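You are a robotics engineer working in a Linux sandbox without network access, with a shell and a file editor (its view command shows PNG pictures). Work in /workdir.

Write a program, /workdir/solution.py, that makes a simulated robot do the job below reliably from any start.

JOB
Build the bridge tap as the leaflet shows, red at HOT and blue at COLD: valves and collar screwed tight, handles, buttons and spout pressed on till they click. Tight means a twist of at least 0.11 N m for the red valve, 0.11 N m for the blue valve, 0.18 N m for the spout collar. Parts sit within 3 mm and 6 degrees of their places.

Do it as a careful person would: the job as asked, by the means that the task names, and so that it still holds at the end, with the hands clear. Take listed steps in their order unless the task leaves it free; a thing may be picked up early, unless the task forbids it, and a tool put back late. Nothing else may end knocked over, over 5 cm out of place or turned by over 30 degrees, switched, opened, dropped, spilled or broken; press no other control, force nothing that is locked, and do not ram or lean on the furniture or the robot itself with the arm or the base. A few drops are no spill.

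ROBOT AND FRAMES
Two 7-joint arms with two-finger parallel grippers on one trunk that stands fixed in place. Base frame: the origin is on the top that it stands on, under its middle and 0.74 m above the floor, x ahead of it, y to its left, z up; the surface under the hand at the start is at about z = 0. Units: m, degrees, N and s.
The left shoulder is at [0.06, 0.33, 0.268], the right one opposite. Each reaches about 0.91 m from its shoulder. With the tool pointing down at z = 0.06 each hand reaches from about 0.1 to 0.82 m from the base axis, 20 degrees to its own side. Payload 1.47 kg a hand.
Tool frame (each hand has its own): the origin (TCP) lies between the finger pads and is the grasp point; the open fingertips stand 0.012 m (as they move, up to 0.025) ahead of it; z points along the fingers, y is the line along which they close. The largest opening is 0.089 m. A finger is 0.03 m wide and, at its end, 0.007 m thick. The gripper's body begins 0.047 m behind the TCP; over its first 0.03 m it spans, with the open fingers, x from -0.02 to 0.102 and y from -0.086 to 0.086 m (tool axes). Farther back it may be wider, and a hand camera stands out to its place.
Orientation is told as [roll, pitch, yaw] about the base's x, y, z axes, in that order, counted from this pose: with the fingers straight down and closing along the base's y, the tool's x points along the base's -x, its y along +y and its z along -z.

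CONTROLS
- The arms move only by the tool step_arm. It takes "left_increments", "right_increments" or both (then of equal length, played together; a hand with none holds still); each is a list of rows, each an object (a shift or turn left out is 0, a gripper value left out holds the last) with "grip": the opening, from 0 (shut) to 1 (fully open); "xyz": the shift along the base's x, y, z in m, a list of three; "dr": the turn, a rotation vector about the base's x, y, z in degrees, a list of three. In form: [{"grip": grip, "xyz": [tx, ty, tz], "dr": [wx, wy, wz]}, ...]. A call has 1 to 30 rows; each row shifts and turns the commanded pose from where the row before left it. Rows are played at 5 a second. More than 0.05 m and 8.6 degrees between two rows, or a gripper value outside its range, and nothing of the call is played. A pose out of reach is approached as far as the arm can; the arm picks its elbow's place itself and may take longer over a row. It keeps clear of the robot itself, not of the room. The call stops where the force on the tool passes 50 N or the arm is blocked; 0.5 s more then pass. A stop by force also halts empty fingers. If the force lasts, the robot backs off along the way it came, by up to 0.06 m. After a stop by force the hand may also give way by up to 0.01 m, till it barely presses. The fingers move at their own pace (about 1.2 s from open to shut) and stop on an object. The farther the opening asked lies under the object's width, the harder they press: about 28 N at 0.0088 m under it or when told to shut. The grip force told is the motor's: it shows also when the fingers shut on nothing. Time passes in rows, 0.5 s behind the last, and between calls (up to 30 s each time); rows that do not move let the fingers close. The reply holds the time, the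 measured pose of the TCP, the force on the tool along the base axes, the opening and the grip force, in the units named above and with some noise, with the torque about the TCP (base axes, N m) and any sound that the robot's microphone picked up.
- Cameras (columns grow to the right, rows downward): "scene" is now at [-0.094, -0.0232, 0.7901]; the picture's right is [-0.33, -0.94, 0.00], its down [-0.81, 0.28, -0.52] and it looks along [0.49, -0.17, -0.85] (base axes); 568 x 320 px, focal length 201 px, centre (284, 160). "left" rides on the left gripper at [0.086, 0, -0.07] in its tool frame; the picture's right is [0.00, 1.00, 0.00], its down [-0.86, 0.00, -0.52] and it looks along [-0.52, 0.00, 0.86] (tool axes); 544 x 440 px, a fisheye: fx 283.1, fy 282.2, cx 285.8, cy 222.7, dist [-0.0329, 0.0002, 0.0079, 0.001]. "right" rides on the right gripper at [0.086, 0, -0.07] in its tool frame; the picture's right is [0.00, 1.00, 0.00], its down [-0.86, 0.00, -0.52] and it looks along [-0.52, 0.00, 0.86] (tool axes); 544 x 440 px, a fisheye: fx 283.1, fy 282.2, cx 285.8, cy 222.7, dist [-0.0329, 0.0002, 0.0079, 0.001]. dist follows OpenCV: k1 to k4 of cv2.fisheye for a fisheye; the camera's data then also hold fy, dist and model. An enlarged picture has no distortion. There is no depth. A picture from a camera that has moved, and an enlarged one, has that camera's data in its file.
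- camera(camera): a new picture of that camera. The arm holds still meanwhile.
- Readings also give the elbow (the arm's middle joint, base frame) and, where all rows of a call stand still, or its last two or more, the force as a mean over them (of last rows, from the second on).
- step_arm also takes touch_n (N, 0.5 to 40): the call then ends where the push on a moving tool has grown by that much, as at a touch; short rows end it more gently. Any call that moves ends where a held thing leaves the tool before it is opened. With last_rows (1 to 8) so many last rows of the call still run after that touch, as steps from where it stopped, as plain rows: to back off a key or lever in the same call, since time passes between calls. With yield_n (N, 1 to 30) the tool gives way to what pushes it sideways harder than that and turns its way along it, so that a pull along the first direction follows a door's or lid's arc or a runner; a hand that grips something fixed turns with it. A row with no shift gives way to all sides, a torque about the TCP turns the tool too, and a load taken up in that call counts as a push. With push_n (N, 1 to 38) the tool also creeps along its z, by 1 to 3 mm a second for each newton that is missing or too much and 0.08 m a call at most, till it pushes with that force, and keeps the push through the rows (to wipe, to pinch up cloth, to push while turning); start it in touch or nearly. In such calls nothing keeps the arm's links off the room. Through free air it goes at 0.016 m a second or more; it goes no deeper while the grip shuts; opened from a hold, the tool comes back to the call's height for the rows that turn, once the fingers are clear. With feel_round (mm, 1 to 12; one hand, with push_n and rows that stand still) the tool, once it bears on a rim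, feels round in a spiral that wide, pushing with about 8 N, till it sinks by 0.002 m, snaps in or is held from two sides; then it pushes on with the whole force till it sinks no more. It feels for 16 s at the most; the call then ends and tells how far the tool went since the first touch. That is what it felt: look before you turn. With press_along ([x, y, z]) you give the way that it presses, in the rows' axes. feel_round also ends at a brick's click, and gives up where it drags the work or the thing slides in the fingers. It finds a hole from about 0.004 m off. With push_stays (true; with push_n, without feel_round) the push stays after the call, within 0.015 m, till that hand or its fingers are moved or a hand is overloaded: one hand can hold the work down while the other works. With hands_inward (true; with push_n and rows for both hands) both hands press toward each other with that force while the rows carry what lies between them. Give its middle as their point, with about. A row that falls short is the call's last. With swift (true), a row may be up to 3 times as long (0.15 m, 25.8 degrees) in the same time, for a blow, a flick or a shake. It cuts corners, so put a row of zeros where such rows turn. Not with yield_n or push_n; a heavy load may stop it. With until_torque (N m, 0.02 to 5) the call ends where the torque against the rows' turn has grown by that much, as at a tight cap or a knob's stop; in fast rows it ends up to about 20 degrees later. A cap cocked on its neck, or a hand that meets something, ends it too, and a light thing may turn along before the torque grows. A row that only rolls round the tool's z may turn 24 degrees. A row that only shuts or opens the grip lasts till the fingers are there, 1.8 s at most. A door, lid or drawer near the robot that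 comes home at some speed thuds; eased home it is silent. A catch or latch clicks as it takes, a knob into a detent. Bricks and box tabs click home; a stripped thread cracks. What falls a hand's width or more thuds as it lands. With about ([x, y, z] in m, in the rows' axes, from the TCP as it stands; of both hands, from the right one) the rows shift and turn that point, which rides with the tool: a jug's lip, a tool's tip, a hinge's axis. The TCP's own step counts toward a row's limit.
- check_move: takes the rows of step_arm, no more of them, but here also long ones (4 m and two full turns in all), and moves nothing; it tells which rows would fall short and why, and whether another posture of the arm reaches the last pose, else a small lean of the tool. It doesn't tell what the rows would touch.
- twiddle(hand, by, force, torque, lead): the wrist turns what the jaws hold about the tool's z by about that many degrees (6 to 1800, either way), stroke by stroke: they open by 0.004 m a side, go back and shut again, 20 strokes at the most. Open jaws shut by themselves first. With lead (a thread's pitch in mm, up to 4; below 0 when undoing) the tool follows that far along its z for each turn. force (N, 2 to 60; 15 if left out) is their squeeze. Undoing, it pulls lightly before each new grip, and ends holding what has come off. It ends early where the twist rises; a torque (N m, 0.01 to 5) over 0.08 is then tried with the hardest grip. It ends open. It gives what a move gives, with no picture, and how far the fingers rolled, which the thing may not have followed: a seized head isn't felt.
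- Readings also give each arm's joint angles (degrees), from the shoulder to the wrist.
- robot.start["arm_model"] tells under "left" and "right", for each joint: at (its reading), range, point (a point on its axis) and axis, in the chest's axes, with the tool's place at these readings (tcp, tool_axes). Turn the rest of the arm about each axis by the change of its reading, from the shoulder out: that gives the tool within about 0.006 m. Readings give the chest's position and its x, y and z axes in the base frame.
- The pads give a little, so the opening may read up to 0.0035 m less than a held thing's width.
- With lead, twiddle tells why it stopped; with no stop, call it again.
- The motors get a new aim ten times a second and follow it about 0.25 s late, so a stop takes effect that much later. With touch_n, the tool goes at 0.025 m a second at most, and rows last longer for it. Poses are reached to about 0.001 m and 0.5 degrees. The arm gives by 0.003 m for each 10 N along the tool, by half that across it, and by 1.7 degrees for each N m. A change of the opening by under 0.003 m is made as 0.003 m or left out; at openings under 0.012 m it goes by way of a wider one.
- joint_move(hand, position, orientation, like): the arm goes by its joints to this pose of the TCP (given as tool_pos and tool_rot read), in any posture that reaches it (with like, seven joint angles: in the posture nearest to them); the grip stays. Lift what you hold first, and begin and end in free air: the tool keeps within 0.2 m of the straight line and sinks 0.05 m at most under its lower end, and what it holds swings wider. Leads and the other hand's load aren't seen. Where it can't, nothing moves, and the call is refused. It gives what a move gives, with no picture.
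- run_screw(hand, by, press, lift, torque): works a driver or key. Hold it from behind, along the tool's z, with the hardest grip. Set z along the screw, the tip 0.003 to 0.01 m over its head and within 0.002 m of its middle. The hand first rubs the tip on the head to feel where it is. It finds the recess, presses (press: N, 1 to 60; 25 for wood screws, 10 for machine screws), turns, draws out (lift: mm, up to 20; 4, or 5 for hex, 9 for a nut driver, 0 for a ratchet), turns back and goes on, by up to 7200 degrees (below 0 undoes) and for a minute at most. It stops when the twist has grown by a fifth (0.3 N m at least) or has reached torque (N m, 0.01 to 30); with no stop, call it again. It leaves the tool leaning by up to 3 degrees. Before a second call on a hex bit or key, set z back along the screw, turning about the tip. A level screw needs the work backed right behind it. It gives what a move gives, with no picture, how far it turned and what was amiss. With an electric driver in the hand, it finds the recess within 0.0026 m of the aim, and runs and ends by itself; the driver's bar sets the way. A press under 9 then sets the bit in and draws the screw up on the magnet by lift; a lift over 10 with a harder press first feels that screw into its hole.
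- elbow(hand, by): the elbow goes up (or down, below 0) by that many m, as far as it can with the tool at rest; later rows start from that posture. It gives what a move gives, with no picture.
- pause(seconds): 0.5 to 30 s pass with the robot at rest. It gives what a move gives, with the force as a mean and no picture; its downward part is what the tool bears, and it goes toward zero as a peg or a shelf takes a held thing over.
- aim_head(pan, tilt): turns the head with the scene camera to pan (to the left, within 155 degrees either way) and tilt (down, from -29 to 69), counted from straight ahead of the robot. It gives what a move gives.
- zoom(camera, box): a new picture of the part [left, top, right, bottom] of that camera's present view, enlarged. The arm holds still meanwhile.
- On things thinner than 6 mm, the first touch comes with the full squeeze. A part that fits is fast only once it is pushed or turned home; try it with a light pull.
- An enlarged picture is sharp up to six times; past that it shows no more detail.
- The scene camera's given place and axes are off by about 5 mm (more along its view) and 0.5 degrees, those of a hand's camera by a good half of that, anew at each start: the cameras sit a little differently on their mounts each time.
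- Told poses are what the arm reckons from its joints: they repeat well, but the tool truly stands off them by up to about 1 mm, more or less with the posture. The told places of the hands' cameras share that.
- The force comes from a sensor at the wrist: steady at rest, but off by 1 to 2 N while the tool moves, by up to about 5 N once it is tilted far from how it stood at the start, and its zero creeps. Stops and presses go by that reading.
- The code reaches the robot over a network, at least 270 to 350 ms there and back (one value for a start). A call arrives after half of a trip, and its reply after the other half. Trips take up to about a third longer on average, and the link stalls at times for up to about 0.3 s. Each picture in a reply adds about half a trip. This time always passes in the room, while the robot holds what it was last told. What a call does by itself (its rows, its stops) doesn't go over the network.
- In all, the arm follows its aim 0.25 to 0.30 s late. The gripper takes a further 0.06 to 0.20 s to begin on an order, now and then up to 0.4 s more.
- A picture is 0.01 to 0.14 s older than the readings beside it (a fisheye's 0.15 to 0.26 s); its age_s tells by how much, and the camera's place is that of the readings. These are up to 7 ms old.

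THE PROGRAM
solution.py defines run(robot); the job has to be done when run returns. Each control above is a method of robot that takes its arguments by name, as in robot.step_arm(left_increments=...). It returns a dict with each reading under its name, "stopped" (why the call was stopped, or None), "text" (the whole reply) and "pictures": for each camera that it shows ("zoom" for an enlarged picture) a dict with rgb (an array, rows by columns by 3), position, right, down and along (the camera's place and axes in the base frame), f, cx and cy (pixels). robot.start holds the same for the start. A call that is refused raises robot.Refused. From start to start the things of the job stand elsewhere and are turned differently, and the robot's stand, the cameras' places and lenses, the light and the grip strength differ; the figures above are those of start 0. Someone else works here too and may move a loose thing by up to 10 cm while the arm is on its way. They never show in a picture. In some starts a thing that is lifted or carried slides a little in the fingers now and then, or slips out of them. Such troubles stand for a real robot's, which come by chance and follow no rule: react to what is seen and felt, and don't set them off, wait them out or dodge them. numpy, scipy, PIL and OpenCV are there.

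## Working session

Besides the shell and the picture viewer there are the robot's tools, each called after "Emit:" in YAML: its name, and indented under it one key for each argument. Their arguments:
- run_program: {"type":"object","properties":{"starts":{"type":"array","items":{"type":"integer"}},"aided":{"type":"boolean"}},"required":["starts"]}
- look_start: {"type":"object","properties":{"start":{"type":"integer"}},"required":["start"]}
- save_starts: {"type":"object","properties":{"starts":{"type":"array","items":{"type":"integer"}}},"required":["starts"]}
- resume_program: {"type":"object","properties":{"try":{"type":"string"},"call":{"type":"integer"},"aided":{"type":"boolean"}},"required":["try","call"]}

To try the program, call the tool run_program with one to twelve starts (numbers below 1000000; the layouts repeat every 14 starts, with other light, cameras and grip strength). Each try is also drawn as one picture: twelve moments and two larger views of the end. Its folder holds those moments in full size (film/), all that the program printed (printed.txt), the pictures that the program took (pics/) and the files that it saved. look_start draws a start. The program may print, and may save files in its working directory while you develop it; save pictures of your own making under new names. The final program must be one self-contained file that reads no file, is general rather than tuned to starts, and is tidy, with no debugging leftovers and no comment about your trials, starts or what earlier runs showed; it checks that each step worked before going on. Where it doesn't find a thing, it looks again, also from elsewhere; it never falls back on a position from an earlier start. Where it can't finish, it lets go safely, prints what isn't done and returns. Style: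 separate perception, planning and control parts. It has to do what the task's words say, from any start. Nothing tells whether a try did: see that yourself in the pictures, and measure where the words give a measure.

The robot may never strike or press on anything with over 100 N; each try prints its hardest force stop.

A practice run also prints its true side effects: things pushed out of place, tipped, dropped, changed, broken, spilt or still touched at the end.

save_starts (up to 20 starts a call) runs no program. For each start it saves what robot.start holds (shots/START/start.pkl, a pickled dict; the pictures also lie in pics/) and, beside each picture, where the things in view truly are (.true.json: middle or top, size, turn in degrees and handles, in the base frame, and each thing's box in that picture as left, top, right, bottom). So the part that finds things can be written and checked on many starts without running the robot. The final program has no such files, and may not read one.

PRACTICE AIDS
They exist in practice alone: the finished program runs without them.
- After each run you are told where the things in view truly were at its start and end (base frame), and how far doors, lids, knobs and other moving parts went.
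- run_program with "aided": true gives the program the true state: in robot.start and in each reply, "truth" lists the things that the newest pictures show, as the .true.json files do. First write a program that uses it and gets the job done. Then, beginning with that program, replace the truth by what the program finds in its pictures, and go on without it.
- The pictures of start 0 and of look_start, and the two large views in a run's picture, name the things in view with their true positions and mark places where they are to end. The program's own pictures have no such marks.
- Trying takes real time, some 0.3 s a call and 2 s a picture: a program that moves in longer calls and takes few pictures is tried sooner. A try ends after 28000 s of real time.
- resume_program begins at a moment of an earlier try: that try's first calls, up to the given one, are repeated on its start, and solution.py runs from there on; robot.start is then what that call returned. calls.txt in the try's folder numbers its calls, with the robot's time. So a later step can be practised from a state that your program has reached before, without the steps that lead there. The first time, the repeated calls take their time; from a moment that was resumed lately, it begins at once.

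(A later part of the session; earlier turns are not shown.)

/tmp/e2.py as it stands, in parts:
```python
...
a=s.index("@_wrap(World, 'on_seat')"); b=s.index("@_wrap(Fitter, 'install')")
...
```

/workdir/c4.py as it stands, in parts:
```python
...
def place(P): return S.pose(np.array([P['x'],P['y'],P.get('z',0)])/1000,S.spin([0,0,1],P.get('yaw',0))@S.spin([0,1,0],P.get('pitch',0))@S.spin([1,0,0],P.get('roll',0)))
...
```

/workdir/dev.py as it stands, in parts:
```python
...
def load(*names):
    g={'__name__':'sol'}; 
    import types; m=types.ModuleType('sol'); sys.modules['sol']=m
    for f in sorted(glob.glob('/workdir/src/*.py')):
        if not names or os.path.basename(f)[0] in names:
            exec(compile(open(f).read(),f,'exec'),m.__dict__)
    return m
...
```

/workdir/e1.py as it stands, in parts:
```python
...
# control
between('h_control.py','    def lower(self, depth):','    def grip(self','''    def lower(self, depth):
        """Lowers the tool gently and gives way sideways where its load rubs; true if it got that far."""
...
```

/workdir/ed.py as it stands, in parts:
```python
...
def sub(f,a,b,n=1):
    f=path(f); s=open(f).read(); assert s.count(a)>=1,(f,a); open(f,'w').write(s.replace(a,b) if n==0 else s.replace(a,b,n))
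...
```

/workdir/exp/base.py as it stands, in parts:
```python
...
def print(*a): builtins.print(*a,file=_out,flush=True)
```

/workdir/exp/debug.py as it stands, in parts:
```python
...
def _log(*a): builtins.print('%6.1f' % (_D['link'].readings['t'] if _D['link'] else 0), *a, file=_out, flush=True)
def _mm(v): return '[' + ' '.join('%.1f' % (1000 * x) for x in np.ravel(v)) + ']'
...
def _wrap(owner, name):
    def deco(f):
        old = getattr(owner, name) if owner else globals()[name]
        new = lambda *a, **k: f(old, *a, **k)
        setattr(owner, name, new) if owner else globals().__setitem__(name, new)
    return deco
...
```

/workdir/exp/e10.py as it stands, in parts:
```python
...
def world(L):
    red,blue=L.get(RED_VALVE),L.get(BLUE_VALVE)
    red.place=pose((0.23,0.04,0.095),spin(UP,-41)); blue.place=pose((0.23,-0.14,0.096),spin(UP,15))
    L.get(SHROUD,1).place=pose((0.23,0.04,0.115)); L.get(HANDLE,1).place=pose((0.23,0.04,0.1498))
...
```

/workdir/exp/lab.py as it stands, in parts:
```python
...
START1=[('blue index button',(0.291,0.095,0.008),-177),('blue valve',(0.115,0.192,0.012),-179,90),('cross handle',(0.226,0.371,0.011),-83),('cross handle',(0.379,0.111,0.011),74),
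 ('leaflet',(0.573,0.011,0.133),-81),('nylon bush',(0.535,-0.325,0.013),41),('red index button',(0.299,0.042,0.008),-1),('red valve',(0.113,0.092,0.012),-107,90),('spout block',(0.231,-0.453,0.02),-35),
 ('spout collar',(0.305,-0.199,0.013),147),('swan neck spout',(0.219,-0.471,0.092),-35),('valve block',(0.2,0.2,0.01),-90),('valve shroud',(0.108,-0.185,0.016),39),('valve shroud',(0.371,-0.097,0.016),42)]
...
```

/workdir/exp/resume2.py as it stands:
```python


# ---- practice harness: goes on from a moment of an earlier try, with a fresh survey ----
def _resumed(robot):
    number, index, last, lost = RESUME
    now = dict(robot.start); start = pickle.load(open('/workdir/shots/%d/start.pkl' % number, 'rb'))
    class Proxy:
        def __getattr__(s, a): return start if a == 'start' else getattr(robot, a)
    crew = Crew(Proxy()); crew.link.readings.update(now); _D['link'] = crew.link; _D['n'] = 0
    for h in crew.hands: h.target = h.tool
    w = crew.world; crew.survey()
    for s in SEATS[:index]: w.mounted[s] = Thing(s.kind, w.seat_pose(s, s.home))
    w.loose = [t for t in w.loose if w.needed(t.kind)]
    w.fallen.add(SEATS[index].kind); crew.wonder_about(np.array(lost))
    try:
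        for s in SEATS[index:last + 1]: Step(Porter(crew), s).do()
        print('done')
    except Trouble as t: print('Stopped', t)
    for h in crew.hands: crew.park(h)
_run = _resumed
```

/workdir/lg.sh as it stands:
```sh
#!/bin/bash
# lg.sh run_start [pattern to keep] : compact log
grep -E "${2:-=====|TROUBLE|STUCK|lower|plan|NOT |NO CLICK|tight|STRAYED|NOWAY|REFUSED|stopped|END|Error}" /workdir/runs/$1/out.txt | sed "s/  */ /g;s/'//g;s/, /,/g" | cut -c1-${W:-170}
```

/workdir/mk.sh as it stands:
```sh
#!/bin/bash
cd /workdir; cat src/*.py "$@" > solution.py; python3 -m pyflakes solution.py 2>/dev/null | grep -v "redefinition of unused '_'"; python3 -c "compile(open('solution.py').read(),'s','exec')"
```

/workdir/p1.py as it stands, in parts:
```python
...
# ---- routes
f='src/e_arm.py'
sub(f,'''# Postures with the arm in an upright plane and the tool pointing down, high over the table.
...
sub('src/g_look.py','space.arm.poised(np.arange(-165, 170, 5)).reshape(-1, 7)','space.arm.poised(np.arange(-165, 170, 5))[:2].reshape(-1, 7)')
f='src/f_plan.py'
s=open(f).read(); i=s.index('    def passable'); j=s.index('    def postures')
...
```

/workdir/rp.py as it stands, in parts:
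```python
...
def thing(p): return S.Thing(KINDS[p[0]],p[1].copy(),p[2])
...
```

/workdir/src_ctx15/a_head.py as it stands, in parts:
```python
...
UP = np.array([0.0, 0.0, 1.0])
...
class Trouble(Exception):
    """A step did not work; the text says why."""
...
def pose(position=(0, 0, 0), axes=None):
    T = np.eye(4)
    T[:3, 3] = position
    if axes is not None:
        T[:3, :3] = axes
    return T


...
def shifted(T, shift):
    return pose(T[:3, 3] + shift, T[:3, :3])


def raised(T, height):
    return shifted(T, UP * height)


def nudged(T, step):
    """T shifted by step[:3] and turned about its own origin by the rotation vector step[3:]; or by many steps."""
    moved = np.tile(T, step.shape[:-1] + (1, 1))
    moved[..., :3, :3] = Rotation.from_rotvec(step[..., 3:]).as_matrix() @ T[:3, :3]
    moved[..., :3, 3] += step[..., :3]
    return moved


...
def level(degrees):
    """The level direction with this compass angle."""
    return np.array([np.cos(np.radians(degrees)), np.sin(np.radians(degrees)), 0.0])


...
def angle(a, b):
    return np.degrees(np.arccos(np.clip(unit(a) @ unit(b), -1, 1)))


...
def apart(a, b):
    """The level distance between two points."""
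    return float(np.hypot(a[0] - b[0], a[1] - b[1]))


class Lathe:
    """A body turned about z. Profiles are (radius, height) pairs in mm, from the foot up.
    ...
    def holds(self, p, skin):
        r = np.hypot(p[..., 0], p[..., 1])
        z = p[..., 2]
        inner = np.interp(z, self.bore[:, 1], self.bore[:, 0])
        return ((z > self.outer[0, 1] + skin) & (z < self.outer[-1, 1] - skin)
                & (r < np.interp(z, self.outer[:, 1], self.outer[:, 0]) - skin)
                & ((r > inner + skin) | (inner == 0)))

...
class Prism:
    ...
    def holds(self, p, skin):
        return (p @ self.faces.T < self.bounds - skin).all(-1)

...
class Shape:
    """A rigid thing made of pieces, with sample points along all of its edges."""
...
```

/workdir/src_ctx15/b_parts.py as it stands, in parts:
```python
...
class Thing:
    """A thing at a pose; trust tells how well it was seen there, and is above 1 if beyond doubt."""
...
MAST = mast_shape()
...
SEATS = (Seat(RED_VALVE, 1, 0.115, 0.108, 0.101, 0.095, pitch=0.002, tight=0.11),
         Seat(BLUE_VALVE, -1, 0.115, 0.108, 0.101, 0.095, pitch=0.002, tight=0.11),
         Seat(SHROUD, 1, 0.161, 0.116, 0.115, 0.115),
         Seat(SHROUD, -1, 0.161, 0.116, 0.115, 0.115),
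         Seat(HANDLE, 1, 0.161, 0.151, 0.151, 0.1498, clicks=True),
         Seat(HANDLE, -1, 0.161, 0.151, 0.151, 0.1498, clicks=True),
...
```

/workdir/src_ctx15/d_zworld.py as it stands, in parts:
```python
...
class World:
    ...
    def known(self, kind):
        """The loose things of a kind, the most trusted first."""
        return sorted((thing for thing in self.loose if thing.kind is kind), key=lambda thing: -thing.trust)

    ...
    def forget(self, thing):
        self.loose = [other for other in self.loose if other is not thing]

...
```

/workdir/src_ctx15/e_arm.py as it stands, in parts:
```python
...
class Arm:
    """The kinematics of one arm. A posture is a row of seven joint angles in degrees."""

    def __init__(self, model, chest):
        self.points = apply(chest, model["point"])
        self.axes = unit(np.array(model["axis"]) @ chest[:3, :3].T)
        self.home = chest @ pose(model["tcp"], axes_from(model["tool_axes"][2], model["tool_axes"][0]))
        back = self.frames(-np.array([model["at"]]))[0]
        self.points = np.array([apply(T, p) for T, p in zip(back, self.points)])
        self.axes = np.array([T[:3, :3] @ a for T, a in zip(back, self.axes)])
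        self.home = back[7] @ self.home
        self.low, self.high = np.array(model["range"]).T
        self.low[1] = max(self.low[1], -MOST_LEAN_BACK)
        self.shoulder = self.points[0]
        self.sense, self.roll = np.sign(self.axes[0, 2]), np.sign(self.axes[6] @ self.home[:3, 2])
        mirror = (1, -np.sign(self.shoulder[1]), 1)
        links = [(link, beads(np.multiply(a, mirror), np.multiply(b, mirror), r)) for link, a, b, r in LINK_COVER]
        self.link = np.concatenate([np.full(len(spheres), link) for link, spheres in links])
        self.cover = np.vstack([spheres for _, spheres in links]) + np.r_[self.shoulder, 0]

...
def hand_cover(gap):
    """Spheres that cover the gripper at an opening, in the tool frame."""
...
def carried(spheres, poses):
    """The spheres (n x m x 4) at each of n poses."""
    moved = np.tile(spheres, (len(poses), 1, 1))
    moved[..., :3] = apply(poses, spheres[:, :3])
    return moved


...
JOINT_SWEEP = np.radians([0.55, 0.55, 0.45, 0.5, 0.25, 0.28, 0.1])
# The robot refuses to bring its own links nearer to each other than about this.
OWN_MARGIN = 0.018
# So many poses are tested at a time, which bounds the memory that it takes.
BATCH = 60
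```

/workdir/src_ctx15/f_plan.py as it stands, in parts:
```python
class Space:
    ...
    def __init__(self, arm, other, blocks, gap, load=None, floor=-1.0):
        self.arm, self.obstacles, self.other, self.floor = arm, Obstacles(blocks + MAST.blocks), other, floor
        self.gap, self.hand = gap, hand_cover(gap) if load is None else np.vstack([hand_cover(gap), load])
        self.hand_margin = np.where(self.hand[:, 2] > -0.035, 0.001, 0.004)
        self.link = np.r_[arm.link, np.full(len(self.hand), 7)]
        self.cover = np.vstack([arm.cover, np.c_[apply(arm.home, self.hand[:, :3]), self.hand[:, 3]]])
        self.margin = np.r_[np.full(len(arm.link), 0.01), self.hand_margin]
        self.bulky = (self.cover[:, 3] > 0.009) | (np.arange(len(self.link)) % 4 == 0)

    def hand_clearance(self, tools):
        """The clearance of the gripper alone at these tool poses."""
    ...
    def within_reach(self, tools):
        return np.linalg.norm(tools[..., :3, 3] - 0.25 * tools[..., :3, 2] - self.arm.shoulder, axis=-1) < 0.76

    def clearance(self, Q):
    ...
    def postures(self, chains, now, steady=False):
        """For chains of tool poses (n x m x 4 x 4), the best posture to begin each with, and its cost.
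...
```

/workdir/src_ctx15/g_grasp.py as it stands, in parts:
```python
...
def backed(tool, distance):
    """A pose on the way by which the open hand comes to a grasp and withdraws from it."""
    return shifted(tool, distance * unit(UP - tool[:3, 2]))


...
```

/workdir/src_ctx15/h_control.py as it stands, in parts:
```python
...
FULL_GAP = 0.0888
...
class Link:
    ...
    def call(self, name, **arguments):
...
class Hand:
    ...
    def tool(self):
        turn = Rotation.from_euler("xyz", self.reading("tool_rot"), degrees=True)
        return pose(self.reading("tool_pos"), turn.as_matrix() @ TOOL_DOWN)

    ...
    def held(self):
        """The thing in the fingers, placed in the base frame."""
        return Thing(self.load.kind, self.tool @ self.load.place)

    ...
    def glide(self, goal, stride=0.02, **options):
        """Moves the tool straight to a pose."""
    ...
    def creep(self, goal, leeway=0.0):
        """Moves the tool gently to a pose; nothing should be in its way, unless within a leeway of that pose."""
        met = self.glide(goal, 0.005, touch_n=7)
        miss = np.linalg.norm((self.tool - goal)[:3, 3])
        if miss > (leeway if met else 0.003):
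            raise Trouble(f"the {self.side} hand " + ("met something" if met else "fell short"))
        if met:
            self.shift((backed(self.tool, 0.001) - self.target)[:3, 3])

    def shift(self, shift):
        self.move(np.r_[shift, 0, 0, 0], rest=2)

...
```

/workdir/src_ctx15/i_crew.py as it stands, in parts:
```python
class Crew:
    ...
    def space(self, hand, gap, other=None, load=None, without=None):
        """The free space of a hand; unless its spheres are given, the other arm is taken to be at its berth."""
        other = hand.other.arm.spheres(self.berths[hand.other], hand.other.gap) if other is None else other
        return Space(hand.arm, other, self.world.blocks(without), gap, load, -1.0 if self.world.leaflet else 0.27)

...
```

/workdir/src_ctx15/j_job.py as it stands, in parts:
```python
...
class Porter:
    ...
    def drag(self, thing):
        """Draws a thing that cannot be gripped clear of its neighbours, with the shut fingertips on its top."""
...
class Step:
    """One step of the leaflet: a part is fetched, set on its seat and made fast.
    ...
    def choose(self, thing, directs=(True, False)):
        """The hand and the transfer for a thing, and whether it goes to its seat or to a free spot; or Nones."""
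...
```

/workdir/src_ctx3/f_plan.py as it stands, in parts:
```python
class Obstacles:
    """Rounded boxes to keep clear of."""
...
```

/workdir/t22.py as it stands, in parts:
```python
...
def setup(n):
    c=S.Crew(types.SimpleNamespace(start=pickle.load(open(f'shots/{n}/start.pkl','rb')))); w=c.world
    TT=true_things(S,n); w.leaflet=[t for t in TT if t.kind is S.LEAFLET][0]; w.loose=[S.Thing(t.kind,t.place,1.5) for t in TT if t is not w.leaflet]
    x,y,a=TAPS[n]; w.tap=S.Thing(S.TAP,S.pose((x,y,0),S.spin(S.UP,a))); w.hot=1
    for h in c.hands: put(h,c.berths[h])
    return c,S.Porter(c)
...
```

```bash
cd /workdir && export OMP_NUM_THREADS=1 OPENBLAS_NUM_THREADS=1 && cat > t77.py <<'E'
from dev import *
import pickle,re,collections
S=load()
out=[o for o in pickle.load(open('probe_out.pkl','rb')) if o[1]!=0 and 'body' in o[2]]
st=pickle.load(open('shots/129/start.pkl','rb'))
arm=S.Arm(st['arm_model']['right'],S.pose(st['chest position'],np.transpose(st['chest axes'])))
base=arm.cover[arm.link<=1]
def extra(z0,z1,r): return np.c_[np.array([0.06,-0.33,0])+np.outer(np.linspace(z0,z1,3)/1000,S.UP),np.full(3,r/1000)]
def stats(ex):
    res=collections.defaultdict(list)
    for o in out:
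        loc=S.hand_cover(o[8]['gap']); bulky=(loc[:,3]>0.009)|(np.arange(len(loc))%4==0); loc=loc[bulky]
        sph=S.carried(loc,o[7][None])[0]; B=np.vstack([base,ex]) if ex is not None else base
        d=np.linalg.norm(sph[:,None,:3]-B[None,:,:3],axis=2)-sph[:,None,3]-B[None,:,3]-0.018; i,j=np.unravel_index(d.argmin(),d.shape); l=loc[i]*1000
        part='cam' if l[0]>60 else 'plug' if l[0]<-40 else 'tip' if l[3]<5 else 'finger' if l[3]<10 else 'knee' if l[3]<14.5 and l[2]>-100 else 'body'
        res[part,o[0],'low' if sph[i,2]<0.115 else 'high'].append(d.min()*1000)
    for k in sorted(res): print('  ',k,len(res[k]),np.round(np.percentile(res[k],[0,10,50,75,90,100])))
print('old'); stats(None)
for p in ((35,80,70),(40,75,69)):
    print(p); stats(extra(*p))
E
python3 t77.py
```

```text
old
   ('body', 'right', 'high') 3 [-8. -7. -5. -4. -3. -2.]
   ('cam', 'left', 'high') 22 [-15. -11.  -6.  -2.   3.   7.]
   ('cam', 'left', 'low') 13 [-9. -8. -5.  1.  5. 10.]
   ('cam', 'right', 'high') 21 [-17. -11.  -2.   3.  22.  30.]
   ('cam', 'right', 'low') 9 [-5. -4. 17. 21. 30. 42.]
   ('finger', 'left', 'low') 1 [-4. -4. -4. -4. -4. -4.]
   ('knee', 'left', 'high') 10 [-11.  -9.  -6.  -4.   2.   4.]
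   ('knee', 'left', 'low') 16 [-11.  -1.   6.   9.  11.  15.]
   ('knee', 'right', 'high') 21 [-9. -7.  0.  3. 11. 13.]
   ('knee', 'right', 'low') 12 [ 2.  7. 10. 14. 32. 40.]
   ('plug', 'left', 'high') 5 [-20. -18. -14.  -9.  -1.   4.]
   ('plug', 'left', 'low') 4 [-14. -14. -12.  -9.  -7.  -6.]
   ('plug', 'right', 'high') 17 [-16. -15.  -5.   8.  21.  35.]
   ('plug', 'right', 'low') 11 [-8. -6. 11. 26. 38. 40.]
   ('tip', 'left', 'high') 1 [3. 3. 3. 3. 3. 3.]
   ('tip', 'left', 'low') 19 [-17.  -5.   8.  12.  15.  21.]
   ('tip', 'right', 'high') 4 [2. 3. 6. 8. 9. 9.]
   ('tip', 'right', 'low') 39 [-17. -14.   5.  14.  16.  20.]
(35, 80, 70)
   ('body', 'right', 'high') 3 [-8. -7. -5. -4. -3. -2.]
   ('cam', 'left', 'high') 20 [-18. -14. -10.  -8.  -5.   1.]
   ('cam', 'left', 'low') 13 [-23. -22. -19. -15. -13.  -7.]
   ('cam', 'right', 'high') 20 [-17. -14.  -2.   1.  13.  21.]
   ('cam', 'right', 'low') 9 [-19. -18.   0.   5.  15.  27.]
   ('finger', 'left', 'low') 1 [-10. -10. -10. -10. -10. -10.]
   ('finger', 'right', 'low') 2 [-4. -3. -1.  1.  2.  3.]
   ('knee', 'left', 'high') 5 [-15. -15. -12.  -6.  -6.  -6.]
   ('knee', 'left', 'low') 20 [-26. -17.  -9.  -8.  -6.  -2.]
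   ('knee', 'right', 'high') 14 [-17.  -9.  -4.   0.   2.   3.]
   ('knee', 'right', 'low') 23 [-14. -10.  -6.  -4.  13.  22.]
   ('plug', 'left', 'high') 4 [-21. -21. -17. -13. -11. -10.]
   ('plug', 'left', 'low') 4 [-30. -29. -26. -24. -22. -21.]
   ('plug', 'right', 'high') 12 [-20. -18. -13.  -4.   8.  15.]
   ('plug', 'right', 'low') 15 [-23. -21. -17.  -3.  20.  24.]
   ('tip', 'left', 'high') 1 [3. 3. 3. 3. 3. 3.]
   ('tip', 'left', 'low') 23 [-20. -15.  -8.  -4.  -1.   2.]
   ('tip', 'right', 'high') 5 [-2. -1.  1.  2.  5.  7.]
   ('tip', 'right', 'low') 34 [-19. -13.  -4.  -1.   1.   2.]
(40, 75, 69)
   ('body', 'right', 'high') 3 [-8. -7. -5. -4. -3. -2.]
   ('cam', 'left', 'high') 20 [-15. -12.  -8.  -6.  -4.   3.]
   ('cam', 'left', 'low') 13 [-22. -20. -17. -13. -11.  -6.]
   ('cam', 'right', 'high') 20 [-17. -12.  -2.   4.  16.  24.]
   ('cam', 'right', 'low') 9 [-16. -15.   2.   7.  17.  30.]
   ('finger', 'left', 'low') 1 [-9. -9. -9. -9. -9. -9.]
   ('finger', 'right', 'low') 1 [-3. -3. -3. -3. -3. -3.]
   ('knee', 'left', 'high') 3 [-11. -10.  -6.  -6.  -6.  -6.]
   ('knee', 'left', 'low') 22 [-24. -16.  -8.  -6.  -4.  -0.]
   ('knee', 'right', 'high') 15 [-14.  -8.  -4.   1.   2.   6.]
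   ('knee', 'right', 'low') 22 [-11.  -9.  -4.  -2.  16.  23.]
   ('plug', 'left', 'high') 4 [-20. -20. -16. -13. -10.  -9.]
   ('plug', 'left', 'low') 4 [-27. -26. -23. -21. -20. -19.]
   ('plug', 'right', 'high') 13 [-17. -16. -13.  -4.   9.  18.]
   ('plug', 'right', 'low') 15 [-20. -19. -14.  -0.  22.  26.]
   ('tip', 'left', 'high') 1 [3. 3. 3. 3. 3. 3.]
   ('tip', 'left', 'low') 23 [-18. -14.  -6.  -3.  -0.   3.]
   ('tip', 'right', 'high') 5 [1. 1. 4. 5. 7. 8.]
   ('tip', 'right', 'low') 34 [-17. -11.  -3.   1.   2.   4.]
```

```bash
cd /workdir && cat ed.py; cat src/b_room.py; grep -n "Space(" src/*.py exp/*.py | head -20; grep -l "plan_drag\|choose(" t*.py
```

```text
import os
def path(f): return f if f.startswith('/') else '/workdir/'+f if '/' in f else '/workdir/src/'+f
def sub(f,a,b,n=1):
    f=path(f); s=open(f).read(); assert s.count(a)>=1,(f,a); open(f,'w').write(s.replace(a,b) if n==0 else s.replace(a,b,n))
def between(f,a,b,new):
    f=path(f); s=open(f).read(); i=s.index(a); j=s.index(b,i+1) if b else len(s); open(f,'w').write(s[:i]+new+s[j:])
class Obstacles:
    """Rounded boxes to keep clear of."""

    def __init__(self, blocks):
        places, halves, corners = (np.array(column) for column in zip(*blocks))
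        self.centres, self.axes, self.halves, self.corners = places[:, :3, 3], places[:, :3, :3], halves, corners
        self.radii = np.linalg.norm(halves, axis=1) + corners

    def clearance(self, spheres, far=0.04):
        """How far each sphere is from the nearest box; far at the most."""
        flat = spheres.reshape(-1, 4)
        low, high = (flat[:, :3] - flat[:, 3:]).min(0, initial=9), (flat[:, :3] + flat[:, 3:]).max(0, initial=-9)
        outside = np.linalg.norm(np.clip(self.centres, low, high) - self.centres, axis=1)
        near = np.flatnonzero(outside < self.radii + far)
        i, k = np.nonzero(cdist(flat[:, :3], self.centres[near]) < flat[:, 3:] + self.radii[near] + far)
        k = near[k]
        q = np.abs(np.einsum("ni,nij->nj", flat[i, :3] - self.centres[k], self.axes[k])) - self.halves[k]
        side = np.hypot(*np.maximum(q[:, :2], 0).T) + np.minimum(q[:, :2].max(1), 0) - self.corners[k]
        gap = np.hypot(np.maximum(side, 0), np.maximum(q[:, 2], 0)) + np.minimum(np.maximum(side, q[:, 2]), 0)
        least = np.full(len(flat), far)
        np.minimum.at(least, i, gap - flat[i, 3])
        return least.reshape(spheres.shape[:-1])


class Table:
    """The table top: x runs towards the wall behind it."""

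    def __init__(self, place, depth, width):
        self.place, self.half = place, np.array([depth, width]) / 2

    def inside(self, points):
        """How far points are within the table's edges."""
        return (self.half - np.abs(apply(inverse(self.place), points)[..., :2])).min(-1)

    def cells(self, spacing):
        """Points spread evenly over the top."""
        x, y = (np.arange(spacing - half, half - spacing / 2, spacing) for half in self.half)
        return apply(self.place, np.stack(np.meshgrid(x, y, [0.0]), -1).reshape(-1, 3))

    def blocks(self):
        """The top itself, the wall behind it and whatever stands at its ends."""
        x, y = self.half
        return [(self.place @ pose(centre), half, 0.0) for centre, half in (
            ((0, 0, -0.5), (2, 2, 0.5)), ((x + 0.48, 0, 1), (0.5, 2, 1)),
            ((0, y + 0.55, 0), (2, 0.5, 0.2)), ((0, -y - 0.55, 0), (2, 0.5, 0.2)))]


def blocks_of(things):
    return [(thing.place @ place, half, corner) for thing in things for place, half, corner in thing.kind.shape.blocks]


src/i_crew.py:21:        return Space(hand.arm, other, self.world.blocks(without), gap, load, -1.0 if self.world.leaflet else 0.27)
exp/lab.py:29:        return Space(h.arm,o.arm.spheres(o.joints,o.gap),s.table.blocks()+blocks_of([t for t in s.things if t not in without]),h.gap if gap is None else gap,load)
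exp/probe2.py:21:                    sp = Space(h.arm, np.zeros((1, 4)) + 9, [], h.gap)
exp/s1.py:8:        t=time.process_time(); sp=Space(h.arm,h.other.spheres,table.blocks(),h.gap,floor=0.27)
t22.py
t32.py
t36.py
t66.py
```

```bash
cd /workdir && export OMP_NUM_THREADS=1 OPENBLAS_NUM_THREADS=1 && python3 - <<'E'
from ed import *
sub('e_arm.py','''# The robot refuses to bring its own links nearer to each other than about this.
OWN_MARGIN = 0.018
''','''# The robot refuses to bring its own links nearer to each other than about this, or to enter the zone round a foot.
OWN_MARGIN = 0.018
FOOT_ZONE = Shape([Lathe([(82, 20), (82, 100)])], 0.02)
''')
sub('e_arm.py','''    """The kinematics of one arm. A posture is a row of seven joint angles in degrees."""
''','''    """The kinematics of one arm. A posture is a row of seven joint angles in degrees.

    balked holds the tool poses that the arm has fallen short of.
    """
''')
sub('e_arm.py','''        self.shoulder = self.points[0]
''','''        self.shoulder, self.balked = self.points[0], []
''')
sub('f_plan.py','''        self.arm, self.obstacles, self.other, self.floor = arm, Obstacles(blocks + MAST.blocks), other, floor
''','''        feet = [(pose(arm.shoulder * (1, side, 0)) @ place, half, corner)
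                for side in (-1, 1) for place, half, corner in FOOT_ZONE.blocks]
        self.arm, self.obstacles, self.other, self.floor = arm, Obstacles(blocks + MAST.blocks + feet), other, floor
''')
sub('f_plan.py','''        return np.linalg.norm(tools[..., :3, 3] - 0.25 * tools[..., :3, 2] - self.arm.shoulder, axis=-1) < 0.76
''','''        """Which tool poses are not too far from the shoulder, nor like one that the arm has balked at."""
        good = np.linalg.norm(tools[..., :3, 3] - 0.25 * tools[..., :3, 2] - self.arm.shoulder, axis=-1) < 0.76
        for T in self.arm.balked:
            good &= np.linalg.norm((tools - T) * (0.04, 0.04, 0.04, 1), axis=(-2, -1)) > 0.02
        return good
''')
sub('h_control.py','''        if miss > (leeway if met else 0.003):
            raise Trouble(f"the {self.side} hand " + ("met something" if met else "fell short"))
        if met:
            self.shift((backed(self.tool, 0.001) - self.target)[:3, 3])
''','''        if met and miss > leeway:
            raise Trouble(f"the {self.side} hand met something")
        if met:
            self.shift((backed(self.tool, 0.001) - self.target)[:3, 3])
        elif miss > 0.003:
            self.arm.balked.append(goal)
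            raise Trouble(f"the {self.side} hand fell short")
''')
E
python3 -c "
from dev import *
S=load(); print(S.FOOT_ZONE.blocks)"; cat t66.py; tail -20 t66.out
```

```text
[(array([[1.  , 0.  , 0.  , 0.  ],
       [0.  , 1.  , 0.  , 0.  ],
       [0.  , 0.  , 1.  , 0.06],
       [0.  , 0.  , 0.  , 1.  ]]), (0, 0, np.float64(0.04)), np.float64(0.082))]
"""coverage near the board"""
from t22 import *
rng=np.random.default_rng(int(os.environ.get('SEED',0)))
cases=[(6,48),(6,90),(6,180),(7,90),(7,0),(8,81),(8,0),(9,90),(9,180),(2,93),(3,0),(4,180),(5,0),(0,90),(1,90)]
if os.environ.get('K'): cases=[c for c in cases if str(c[0]) in os.environ['K'].split(',')]
MODE=os.environ.get('MODE','side')
for n in [int(a) for a in sys.argv[1:]]:
  for k,tilt in cases:
    c,f=setup(n); w=c.world; seat=S.SEATS[k]
    for s in S.SEATS[:k]:
        w.forget(w.known(s.kind)[0]); w.mounted[s]=S.Thing(s.kind,w.seat_pose(s,s.home))
    old=w.known(seat.kind)[0]; w.forget(old); kind=seat.kind; ob=f.obstacles(0.07); board=S.Obstacles(S.blocks_of([w.tap])[:1])
    for _ in range(20000):
        R=S.spin(S.UP,rng.uniform(0,360))@S.spin((0,1,0),tilt)@S.spin(S.UP,30 if k<2 else 0)
        l=np.array([rng.uniform(-0.09,0.09),rng.uniform(-0.18,0.18),0]); on=abs(l[0])<0.045 and abs(l[1])<0.14
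        if on!=(MODE=='on'): continue
        p=S.apply(w.tap.place,l)
        th=S.Thing(kind,S.settled(kind.shape,S.pose(p-R@kind.shape.middle,R),0.0297*on),1.5)
        pts=S.apply(th.place,kind.shape.cloud); loc=S.apply(S.inverse(w.tap.place),pts)
        if on:
            if not w.tap.kind.shape.holds(S.apply(S.inverse(w.tap.place)@th.place,kind.shape.skin[0]),0).any(): break
        else:
            d=np.maximum(np.abs(loc[:,0])-0.05,np.abs(loc[:,1])-0.145).min()
            if 0<d<0.002 and ob.clearance(np.c_[pts,0*pts[:,0]]).min()>-0.002: break
    w.loose.append(th); st=S.Step(f,seat)
    t0=time.time(); h,tr,direct=st.choose(th); dt=time.time()-t0
    if h is None:
        c.send=lambda *a: None; f.found_again=lambda *a: None
        try: f.drag(th); out='DRAG'
        except S.NoWay: out='NOTHING'
        out+=' %.0fs'%(time.time()-t0)
    else: out='%s %s c%.1f g%.0f %.0f %.0fs'%(h.side[0],'D' if direct else 'R' if tr.hold in kind.holds else 'PINCH',tr.cost,tr.gap*1000,S.angle((th.place@tr.grasp)[:3,2],-S.UP),dt)
    print(n,kind.name[-6:],tilt,np.round(l[:2]*1000).astype(int),out,flush=True)
2 shroud 0 [ 71 113] l D c1.9 g50 15 2s
2 handle 180 [-79  61] l R c1.3 g72 0 2s
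2 handle 0 [ -78 -119] NOTHING 10s
2  valve 90 [ -51 -160] r R c4.4 g30 31 4s
2  valve 90 [ 27 172] l R c0.9 g40 0 4s
ON
0 button 48 [41 16] l R c1.9 g31 12 27s
0 button 90 [31 53] r R c3.4 g26 16 23s
0 button 180 [33 54] r PINCH c3.1 g25 45 102s
0 button 90 [ -20 -131] r D c3.9 g26 19 7s
0 button 0 [-29 -39] r D c3.5 g31 15 29s
0 n bush 81 [-36  62] r D c5.1 g37 13 19s
0 n bush 0 [42 76] r D c1.7 g42 30 3s
0 collar 90 [42 41] l D c2.5 g54 30 1s
0 collar 180 [16 19] NOTHING 101s
0 shroud 93 [-24  19] r PINCH c2.7 g57 15 56s
0 shroud 0 [-21 -25] r D c3.7 g44 15 50s
0 handle 180 [-41 131] l PINCH c1.8 g67 15 20s
0 handle 0 [  39 -120] r R c2.2 g72 30 1s
0  valve 90 [-21 -63] NOTHING 39s
```

```bash
cd /workdir && export OMP_NUM_THREADS=1 OPENBLAS_NUM_THREADS=1 && cat t22.py; nproc; ls shots | tr '\n' ' '
```

```text
"""planning on the true layouts with the real Crew/Fitter"""
from ds import *; import time,types
np.set_printoptions(precision=2,suppress=True,linewidth=220)
S=load(); TAPS={**{n:(0.23,-0.05,0) for n in (1,4,6,10)},**{n:(0.23,-0.25,0) for n in (2,7,9,11,12,13)},5:(0.23,-0.15,0),**{n:(0.3394,-0.297,45) for n in (0,3,8)}}
def setup(n):
    c=S.Crew(types.SimpleNamespace(start=pickle.load(open(f'shots/{n}/start.pkl','rb')))); w=c.world
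    TT=true_things(S,n); w.leaflet=[t for t in TT if t.kind is S.LEAFLET][0]; w.loose=[S.Thing(t.kind,t.place,1.5) for t in TT if t is not w.leaflet]
    x,y,a=TAPS[n]; w.tap=S.Thing(S.TAP,S.pose((x,y,0),S.spin(S.UP,a))); w.hot=1
    for h in c.hands: put(h,c.berths[h])
    return c,S.Porter(c)
def put(h,q): h.link.readings[h.side+'_joint angles']=list(q)
EX=[0]; _ex=S.Space.shortest
def ex(s,*a): EX[0]+=1; return _ex(s,*a)
S.Space.shortest=ex
def go(c,h,q,gap,load=None):
    put(h.other,c.berths[h.other]); EX[0]=0
    way=c.space(h,gap,None,load).route(h.joints,q,c.rng); s='NOWAY' if way is None else ('R%d/'%EX[0] if EX[0]>1 else '')+'%d:'%len(way)+'%.1f'%sum(np.abs(b-a)@S.JOINT_SWEEP for a,b in zip(way,way[1:]))
    put(h,q); F=h.arm.frames([q])[0]
    return '%s %s'%(str(np.round(q).astype(int)).replace('  ',' ').replace('  ',' '),s)
if __name__=='__main__':
  ONLY=os.environ.get('ONLY','')
  for n in [int(a) for a in sys.argv[1:]]:
    c,f=setup(n); w=c.world; print('--',n,'berths',[np.round(c.berths[h]).astype(int) for h in c.hands])
    for seat in S.SEATS:
      th=w.known(seat.kind)[0]; st=S.Step(f,seat)
      for rep in range(3 if ONLY in seat.name and (ONLY!='valve' or seat.pitch) else 0):
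        t0=time.time(); h,tr,direct=st.choose(th); dt=time.time()-t0
        if h is None: print('NO PLAN',seat.name); break
        a=go(c,h,tr.posture,tr.gap); w.forget(th); hgt=seat.carried
        goal,q,_=S.plan_placing(c.space(h,tr.gap),h.joints,th.kind,tr.grasp,tr.goals,seat.mouth+S.CLEAR-hgt if direct else S.HOVER)
        b=go(c,h,q,tr.hold.width,S.cover_of(th.kind.shape,S.inverse(tr.grasp)))
        print('%-11s'%seat.kind.name[:11],th.middle[:2],h.side[0],'D' if direct else 'RELAY','%.1f'%tr.cost,'%.0f/%.0f'%(S.angle((th.place@tr.grasp)[:3,2],-S.UP),S.angle((goal@tr.grasp)[:3,2],-S.UP)),'%.0fs'%dt,a,'->',b,flush=True)
        if direct: break
        th=S.Thing(th.kind,goal); w.loose.append(th); st.setbacks.update({(x,False):3 for x in c.hands})
      w.forget(th); w.mounted[seat]=S.Thing(seat.kind,w.seat_pose(seat,seat.home))
1
0 1 10 11 12 128 129 13 132 14 2 3 36 4 5 6 7 76 8 82 83 84 86 9 
```

```bash
cd /workdir && export OMP_NUM_THREADS=1 OPENBLAS_NUM_THREADS=1 && cat > t78.py <<'E'
"""coverage near the feet"""
from t22 import *
rng=np.random.default_rng(int(os.environ.get('SEED',0)))
def report(c,f,seat,th):
    st=S.Step(f,seat); kind=seat.kind; t0=time.time(); h,tr,direct=st.choose(th); dt=time.time()-t0
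    if h is None:
        c.send=lambda *a: None; f.found_again=lambda *a: None
        try: f.drag(th); out='DRAG'
        except S.NoWay: out='NOTHING'
        return out+' %.0fs'%(time.time()-t0)
    return '%s %s c%.1f g%.0f hold%s lean %.0f %.0fs'%(h.side[0],'D' if direct else 'R' if tr.hold in kind.holds else 'PINCH',tr.cost,tr.gap*1000,kind.holds.index(tr.hold) if tr.hold in kind.holds else '-',S.angle((th.place@tr.grasp)[:3,2],-S.UP),dt)
if __name__=='__main__':
    c,f=setup(3); w=c.world; w.forget(w.known(S.RED_VALVE)[0])
    from rp import Run,thing
    r=Run('056_start129'); e=[e for e in r.events if e['kind']=='update'][-2]; p=[x for x in e['world']['loose'] if x[0]=='red valve'][0]
    th=S.Thing(S.RED_VALVE,p[1],1.5); w.loose.append(th); print(th.middle,report(c,f,S.SEATS[0],th))
    c,f=setup(6); w=c.world; th=w.known(S.BLUE_VALVE)[0]; print(th.middle,report(c,f,S.SEATS[1],th))
    w.forget(w.known(S.RED_VALVE)[0]); print(th.middle,report(c,f,S.SEATS[1],th))
E
python3 t78.py
```

```text
[ 0.19 -0.28  0.01] r R c3.8 g40 hold0 lean 45 8s
[0.05 0.22 0.01] l R c2.8 g79 hold1 lean 30 3s
[0.05 0.22 0.01] l R c2.8 g79 hold1 lean 30 3s
```

```bash
cd /workdir && echo "RESUME=(129,0,0,(0.184,-0.281,0.012))" > exp/r.py; ./mk.sh exp/debug.py exp/resume2.py exp/r.py; cat exp/inject3.py
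```

```text
# ---- practice harness: props a valve against things, to exercise the recovery ----
ATTEMPTS = 30; SEATS_ALL = SEATS
_P = dict(n=0, rng=None)
def _props(w, kind, support, tilt):
    ob = Obstacles(blocks_of([support])); rest = Obstacles(blocks_of([t for t in w.things if t is not support]) + MAST.blocks); goals = []
    pts = kind.shape.skin[0]
    for _ in range(14):
        way = _P['rng'].choice([180] if support.kind is LEAFLET else [0, 90, 180, 270]); out = support.place[:3, :3] @ level(way)
        side = np.cross(UP, out) * _P['rng'].uniform(-1, 1) * {LEAFLET: 0.17, TAP: 0.12 if way % 180 == 0 else 0.03}.get(support.kind, 0.012)
        R = spin(UP, heading(-out if tilt < 90 else out) + _P['rng'].uniform(-12, 12)) @ spin((0, 1, 0), tilt)
        for d in np.arange(0.26, 0, -0.001):
            T = settled(kind.shape, pose(support.place[:3, 3] + out * d + side, R), 0.0005)
            if ob.clearance(np.c_[apply(T, pts), np.zeros(len(pts))]).min() < 0.0015: break
        if rest.clearance(np.c_[apply(T, pts), np.zeros(len(pts))]).min() > 0.02 and min(apart(T[:3, 3], f) for f in list(w.feet) + [np.zeros(3)]) > 0.2:
            goals += [T @ turned(UP, r) for r in range(0, 360, 15)]
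    return np.array(goals)
@_wrap(Step, 'insert')
def _(old, f, h, tr):
    _P['rng'] = rng = _P['rng'] or np.random.default_rng(int(abs(h.tool[0, 3]) * 1e6)); w = f.world; _D['troubles'] = 0
    if _P['n'] >= 7: raise SystemError('enough')
    for _ in range(12):
        name, tilt = [('tap', 40), ('tap', 55), ('tap', 120), ('tap', 135), ('leaflet', 36), ('leaflet', 52), ('leaflet', 130), ('valve block', 50), ('valve block', 65)][rng.integers(9)]
        support = next((t for t in w.things if t.kind.name == name), None)
        goals = _props(w, f.kind, support, tilt) if support else []
        try:
            if len(goals): f.porter.put_down(h, goals, tr.gap, (0,)); break
        except NoWay: pass
    else: return old(f, h, tr)
    _P['n'] += 1; t = w.loose.pop(); _log('INJECT', name, tilt, _mm(t.middle)); w.fallen.add(f.kind); f.crew.wonder_about(t.middle); f.handled = False; f.setbacks.clear()
    raise Trouble('injected')
@_wrap(Crew, 'locate')
def _(old, c, kind, *a, **k):
    got = old(c, kind, *a, **k)
    if kind in c.world.fallen:
        t = next((t for t in c.link.readings.get('truth', []) if t['name'] == kind.name), None)
        _log(' LOCATED', _mm(got.middle), 'tilt %.0f trust %.2f' % (angle(got.place[:3, 2], UP), got.trust), 'truth', t and (_mm(np.array(t['centre']) - got.middle), t.get('tilt')))
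    return got
import builtins as _b
print = lambda *a, **k: None
```

Emit:
resume_program:
  try: "054_start129"
  call: 204
  aided: true

```text
start 129: the program ran to its end; ended at 733 s after 185 calls; force stops 0; side effects: none; picture: runs/059_start129/film.png
truly, at the start (base frame, m): valve shroud middle [0.39, -0.142, 0.016], turned -138.0 degrees; valve shroud middle [0.599, -0.341, 0.016], turned 57.0 degrees; nylon bush middle [0.421, -0.445, 0.013], turned -55.0 degrees; red valve middle [0.223, -0.179, 0.012], turned 111.0 degrees; cross handle middle [0.028, -0.208, 0.011], turned 84.0 degrees; red index button middle [0.314, -0.072, 0.008], turned -61.0 degrees; blue valve middle [0.141, -0.056, 0.012], turned 37.0 degrees; cross handle middle [0.171, 0.032, 0.011], turned 55.0 degrees; blue index button middle [0.213, -0.066, 0.008], turned 149.0 degrees; spout collar middle [0.52, -0.412, 0.013], turned -120.0 degrees; swan neck spout middle [0.618, -0.562, 0.092], turned 23.0 degrees; leaflet middle [0.575, -0.031, 0.133], turned -28.0 degrees
truly, at the end (base frame, m): valve shroud middle [0.39, -0.142, 0.016], turned -138.0 degrees; valve shroud middle [0.599, -0.341, 0.016], turned 57.0 degrees; nylon bush middle [0.421, -0.445, 0.013], turned -55.0 degrees; red valve middle [0.276, -0.233, 0.128], turned 149.0 degrees; cross handle middle [0.028, -0.208, 0.011], turned 84.0 degrees; red index button middle [0.314, -0.072, 0.008], turned -61.0 degrees; blue valve middle [0.141, -0.056, 0.012], turned 37.0 degrees; cross handle middle [0.171, 0.032, 0.011], turned 55.0 degrees; blue index button middle [0.213, -0.066, 0.008], turned 149.0 degrees; spout collar middle [0.52, -0.412, 0.013], turned -120.0 degrees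; swan neck spout middle [0.618, -0.562, 0.092], turned 23.0 degrees
done
```

```bash
cd /workdir && cp -r src src_ctx15b && cat runs/03[6-9]*/out.txt runs/04[0-4]*/out.txt 2>/dev/null | grep TROUBLE | grep -v injected | sed -E 's/^ *[0-9.]+ TROUBLE //; s/ call [0-9]+//; s/the (red |blue )?(valve shroud|valve|cross handle|index button|nylon bush|spout collar|swan neck spout)( at HOT| at COLD)?/X/; s/(left|right) (hand|arm)/H/g' | tr -d "'" | sort | uniq -c | sort -rn | head -30; ls -d runs/03[6-9]* runs/04[0-4]* | wc -l
```

```text
     10 X slipped out of the fingers [do, bring, pick, glide, move, play, checked]
      9 X was not found [do, bring, locate]
      8 X cannot be reached [do, bring, drag]
      6 X slipped out of the fingers [do, bring, insert, carry, send, travel, follow, <genexpr>, swing, checked]
      5 the H fell short [do, bring, pick, creep]
      5 X does not sit right [do, bring, insert, check]
      3 X did not go in [do, bring, insert]
      3 X did not come between the fingers as it should [do, bring, pick]
      2 the H met something [do, bring, pick, creep]
      2 X did not click [do, press]
      2 X cannot be set down as it is held [do, bring, insert, carry]
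      1 the H fell short [do, bring, insert, let_go, creep]
      1 X slipped out of the fingers [do, bring, put_down, carry, send, travel, follow, <genexpr>, swing, checked]
      1 X could not be picked up [do, bring]
54
```

```bash
cd /workdir && cat > exp/inject5.py <<'E'


# ---- practice harness: lets each part go a few times (on lifting, in carrying, at its seat) ----
ATTEMPTS = 30
_I = dict(mode=None, rng=None, lost=None, left=0)
def _arm(kind):
    _I['mode'] = _I['rng'].choice(['low', 'carry', 'seat'], p=(0.15, 0.35, 0.5)) if _I['left'] > 0 else None; _I['left'] -= 1
def _drop(h, where):
    _I['lost'] = h.load.kind; _log('INJECT', where, h.load.kind.name, _mm(h.held.middle)); _D['troubles'] = -1
    h.link.call('step_arm', **{h.side + '_increments': [{'grip': min(1, (h.gap + 0.016) / FULL_GAP)}] + [{}] * 8})
    _arm(h.load.kind)
    raise Trouble('injected')
@_wrap(Step, 'do')
def _(old, f):
    _I['rng'] = _I['rng'] or np.random.default_rng(int(abs(f.crew.hands[0].tool[0, 3]) * 1e6))
    _I['left'] = ROUNDS.get(SEATS.index(f.seat), ROUNDS[None]); _arm(f.kind); _D['troubles'] = 0
    return old(f)
@_wrap(Hand, 'swing')
def _(old, h, q):
    ok = old(h, q)
    if h.load and _I['mode'] == 'carry' and _I['rng'].random() < 0.3: _drop(h, 'carry')
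    return ok
@_wrap(Step, 'set_in')
def _(old, f, h, hold, rise):
    if _I['mode'] in ('seat', 'carry'):
        goal = shifted(h.target, _I['rng'].uniform(0.006, 0.022) * level(_I['rng'].uniform(0, 360)) + UP * 0.006)
        if f.crew.space(h, h.gap + 0.016).hand_clearance(goal[None])[0] > 0: h.glide(goal, touch_n=5)
        _drop(h, 'seat')
    return old(f, h, hold, rise)
@_wrap(Porter, 'pick')
def _(old, f, h, thing, tr):
    old(f, h, thing, tr)
    if _I['mode'] == 'low':
        for _ in range(10):
            goal = nudged(h.tool, np.r_[0, 0, 0, np.radians(_I['rng'].uniform(10, 40)) * level(_I['rng'].uniform(0, 360))])
            if f.crew.space(h, h.gap + 0.02).postures([[h.tool, goal]], h.joints)[1][0] < 9: h.glide(goal); break
        _drop(h, 'low')
@_wrap(Porter, 'free')
def _(old, f, h):
    if h.load and _I['lost']:
        h.glide(raised(h.target, 0.05), 0.01, touch_n=8) if h.tool[2, 3] < 0.24 and apart(h.tool[:3, 3], f.world.tap.place[:3, 3]) < 0.15 else None
        h.link.call('step_arm', **{h.side + '_increments': [{'grip': 0.0}]}); _I['lost'] = None
    return old(f, h)
def _true(kind, near):
    return min((t for t in _D['link'].readings.get('truth', []) if t['name'] == kind.name), key=lambda t: apart(t['centre'], near), default=None)
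@_wrap(Crew, 'verify')
def _(old, c, thing):
    got = old(c, thing); t = _true(thing.kind, thing.middle)
    if thing.kind in c.world.fallen:
        _log(' LOCATED', got and 'tilt %.0f' % angle(got.place[:3, 2], UP), 'truth', t and (_mm(np.array(t['centre']) - (got or thing).middle), t.get('tilt')))
    return got
@_wrap(Porter, 'recover')
def _(old, f):
    if _D.get('troubles', 0) >= 6 and 'injected' not in str(__import__('sys').exc_info()[1]): _log('TROUBLE GIVE UP', __import__('sys').exc_info()[1]); raise KeyboardInterrupt
    return old(f)
_run5 = _run
def _run(robot):
    try: _run5(robot)
    except KeyboardInterrupt: builtins.print('gave up at', _D['seat'].name)
print = lambda *a, **k: builtins.print(*a) if 'Setback' not in a[0] else None
E
tail -15 exp/debug.py | cut -c1-220; echo "ROUNDS = {None: 1, 0: 2, 1: 2}" > exp/r.py; ./mk.sh exp/debug.py exp/inject5.py exp/r.py
cat > inj5.sh <<'E'
#!/bin/bash
# per start: number of injected drops, and the troubles that followed them
for d in runs/$1_start*; do s=$(basename $d); echo "-- $s drops $(grep -c INJECT $d/out.txt) $(grep END $d/out.txt | cut -c1-8)"; W=150 ./lg.sh $s "INJECT|TROUBLE|DRAG|Error" | grep -v "TROUBLE injected" | awk '/INJECT/{last=$0; next} {if(last!=""){print last; last=""} print "     " $0}' | sed -E 's/TROUBLE //; s/\[do,/[/'; done
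E
chmod +x inj5.sh
```

```text
    _event('reconsider', view=tuple(v.id for v in views), world=_state(w), thing=_pack(thing)); t = time.process_time(); new = old(w, views, thing)
    _log(' reconsider', [v.id for v in views], thing.kind.name, 'tilt %.0f' % angle(thing.place[:3, 2], UP), '->', new and ('tilt %.0f' % angle(new.place[:3, 2], UP), _mm(new.middle), '%.2f' % new.trust), '%.1fs' % (time
@_wrap(Porter, 'drag')
def _(old, f, thing): _log(' DRAG', _mm(thing.middle)); old(f, thing)
@_wrap(Hand, 'let_go')
def _(old, h, gap):
    t = h.held; low = apply(t.place, t.kind.shape.cloud)[:, 2].min()
    if low < 0.05: _log(' let go', _mm(t.middle), 'tilt %.0f lowest %.1f' % (angle(t.place[:3, 2], UP), low * 1000))
    return old(h, gap)
_run = run
def run(robot):
    try: _run(robot)
    except Exception: _log(traceback.format_exc()); builtins.print('CRASH', traceback.format_exc()[-300:])
    finally:
        _log('END troubles', _D.get('troubles', 0), 'MB', _hwm(), 'cpu %.0f' % time.process_time()); pickle.dump(dict(views=_D['views'], events=_D['events']), open('log.pkl', 'wb'))
```

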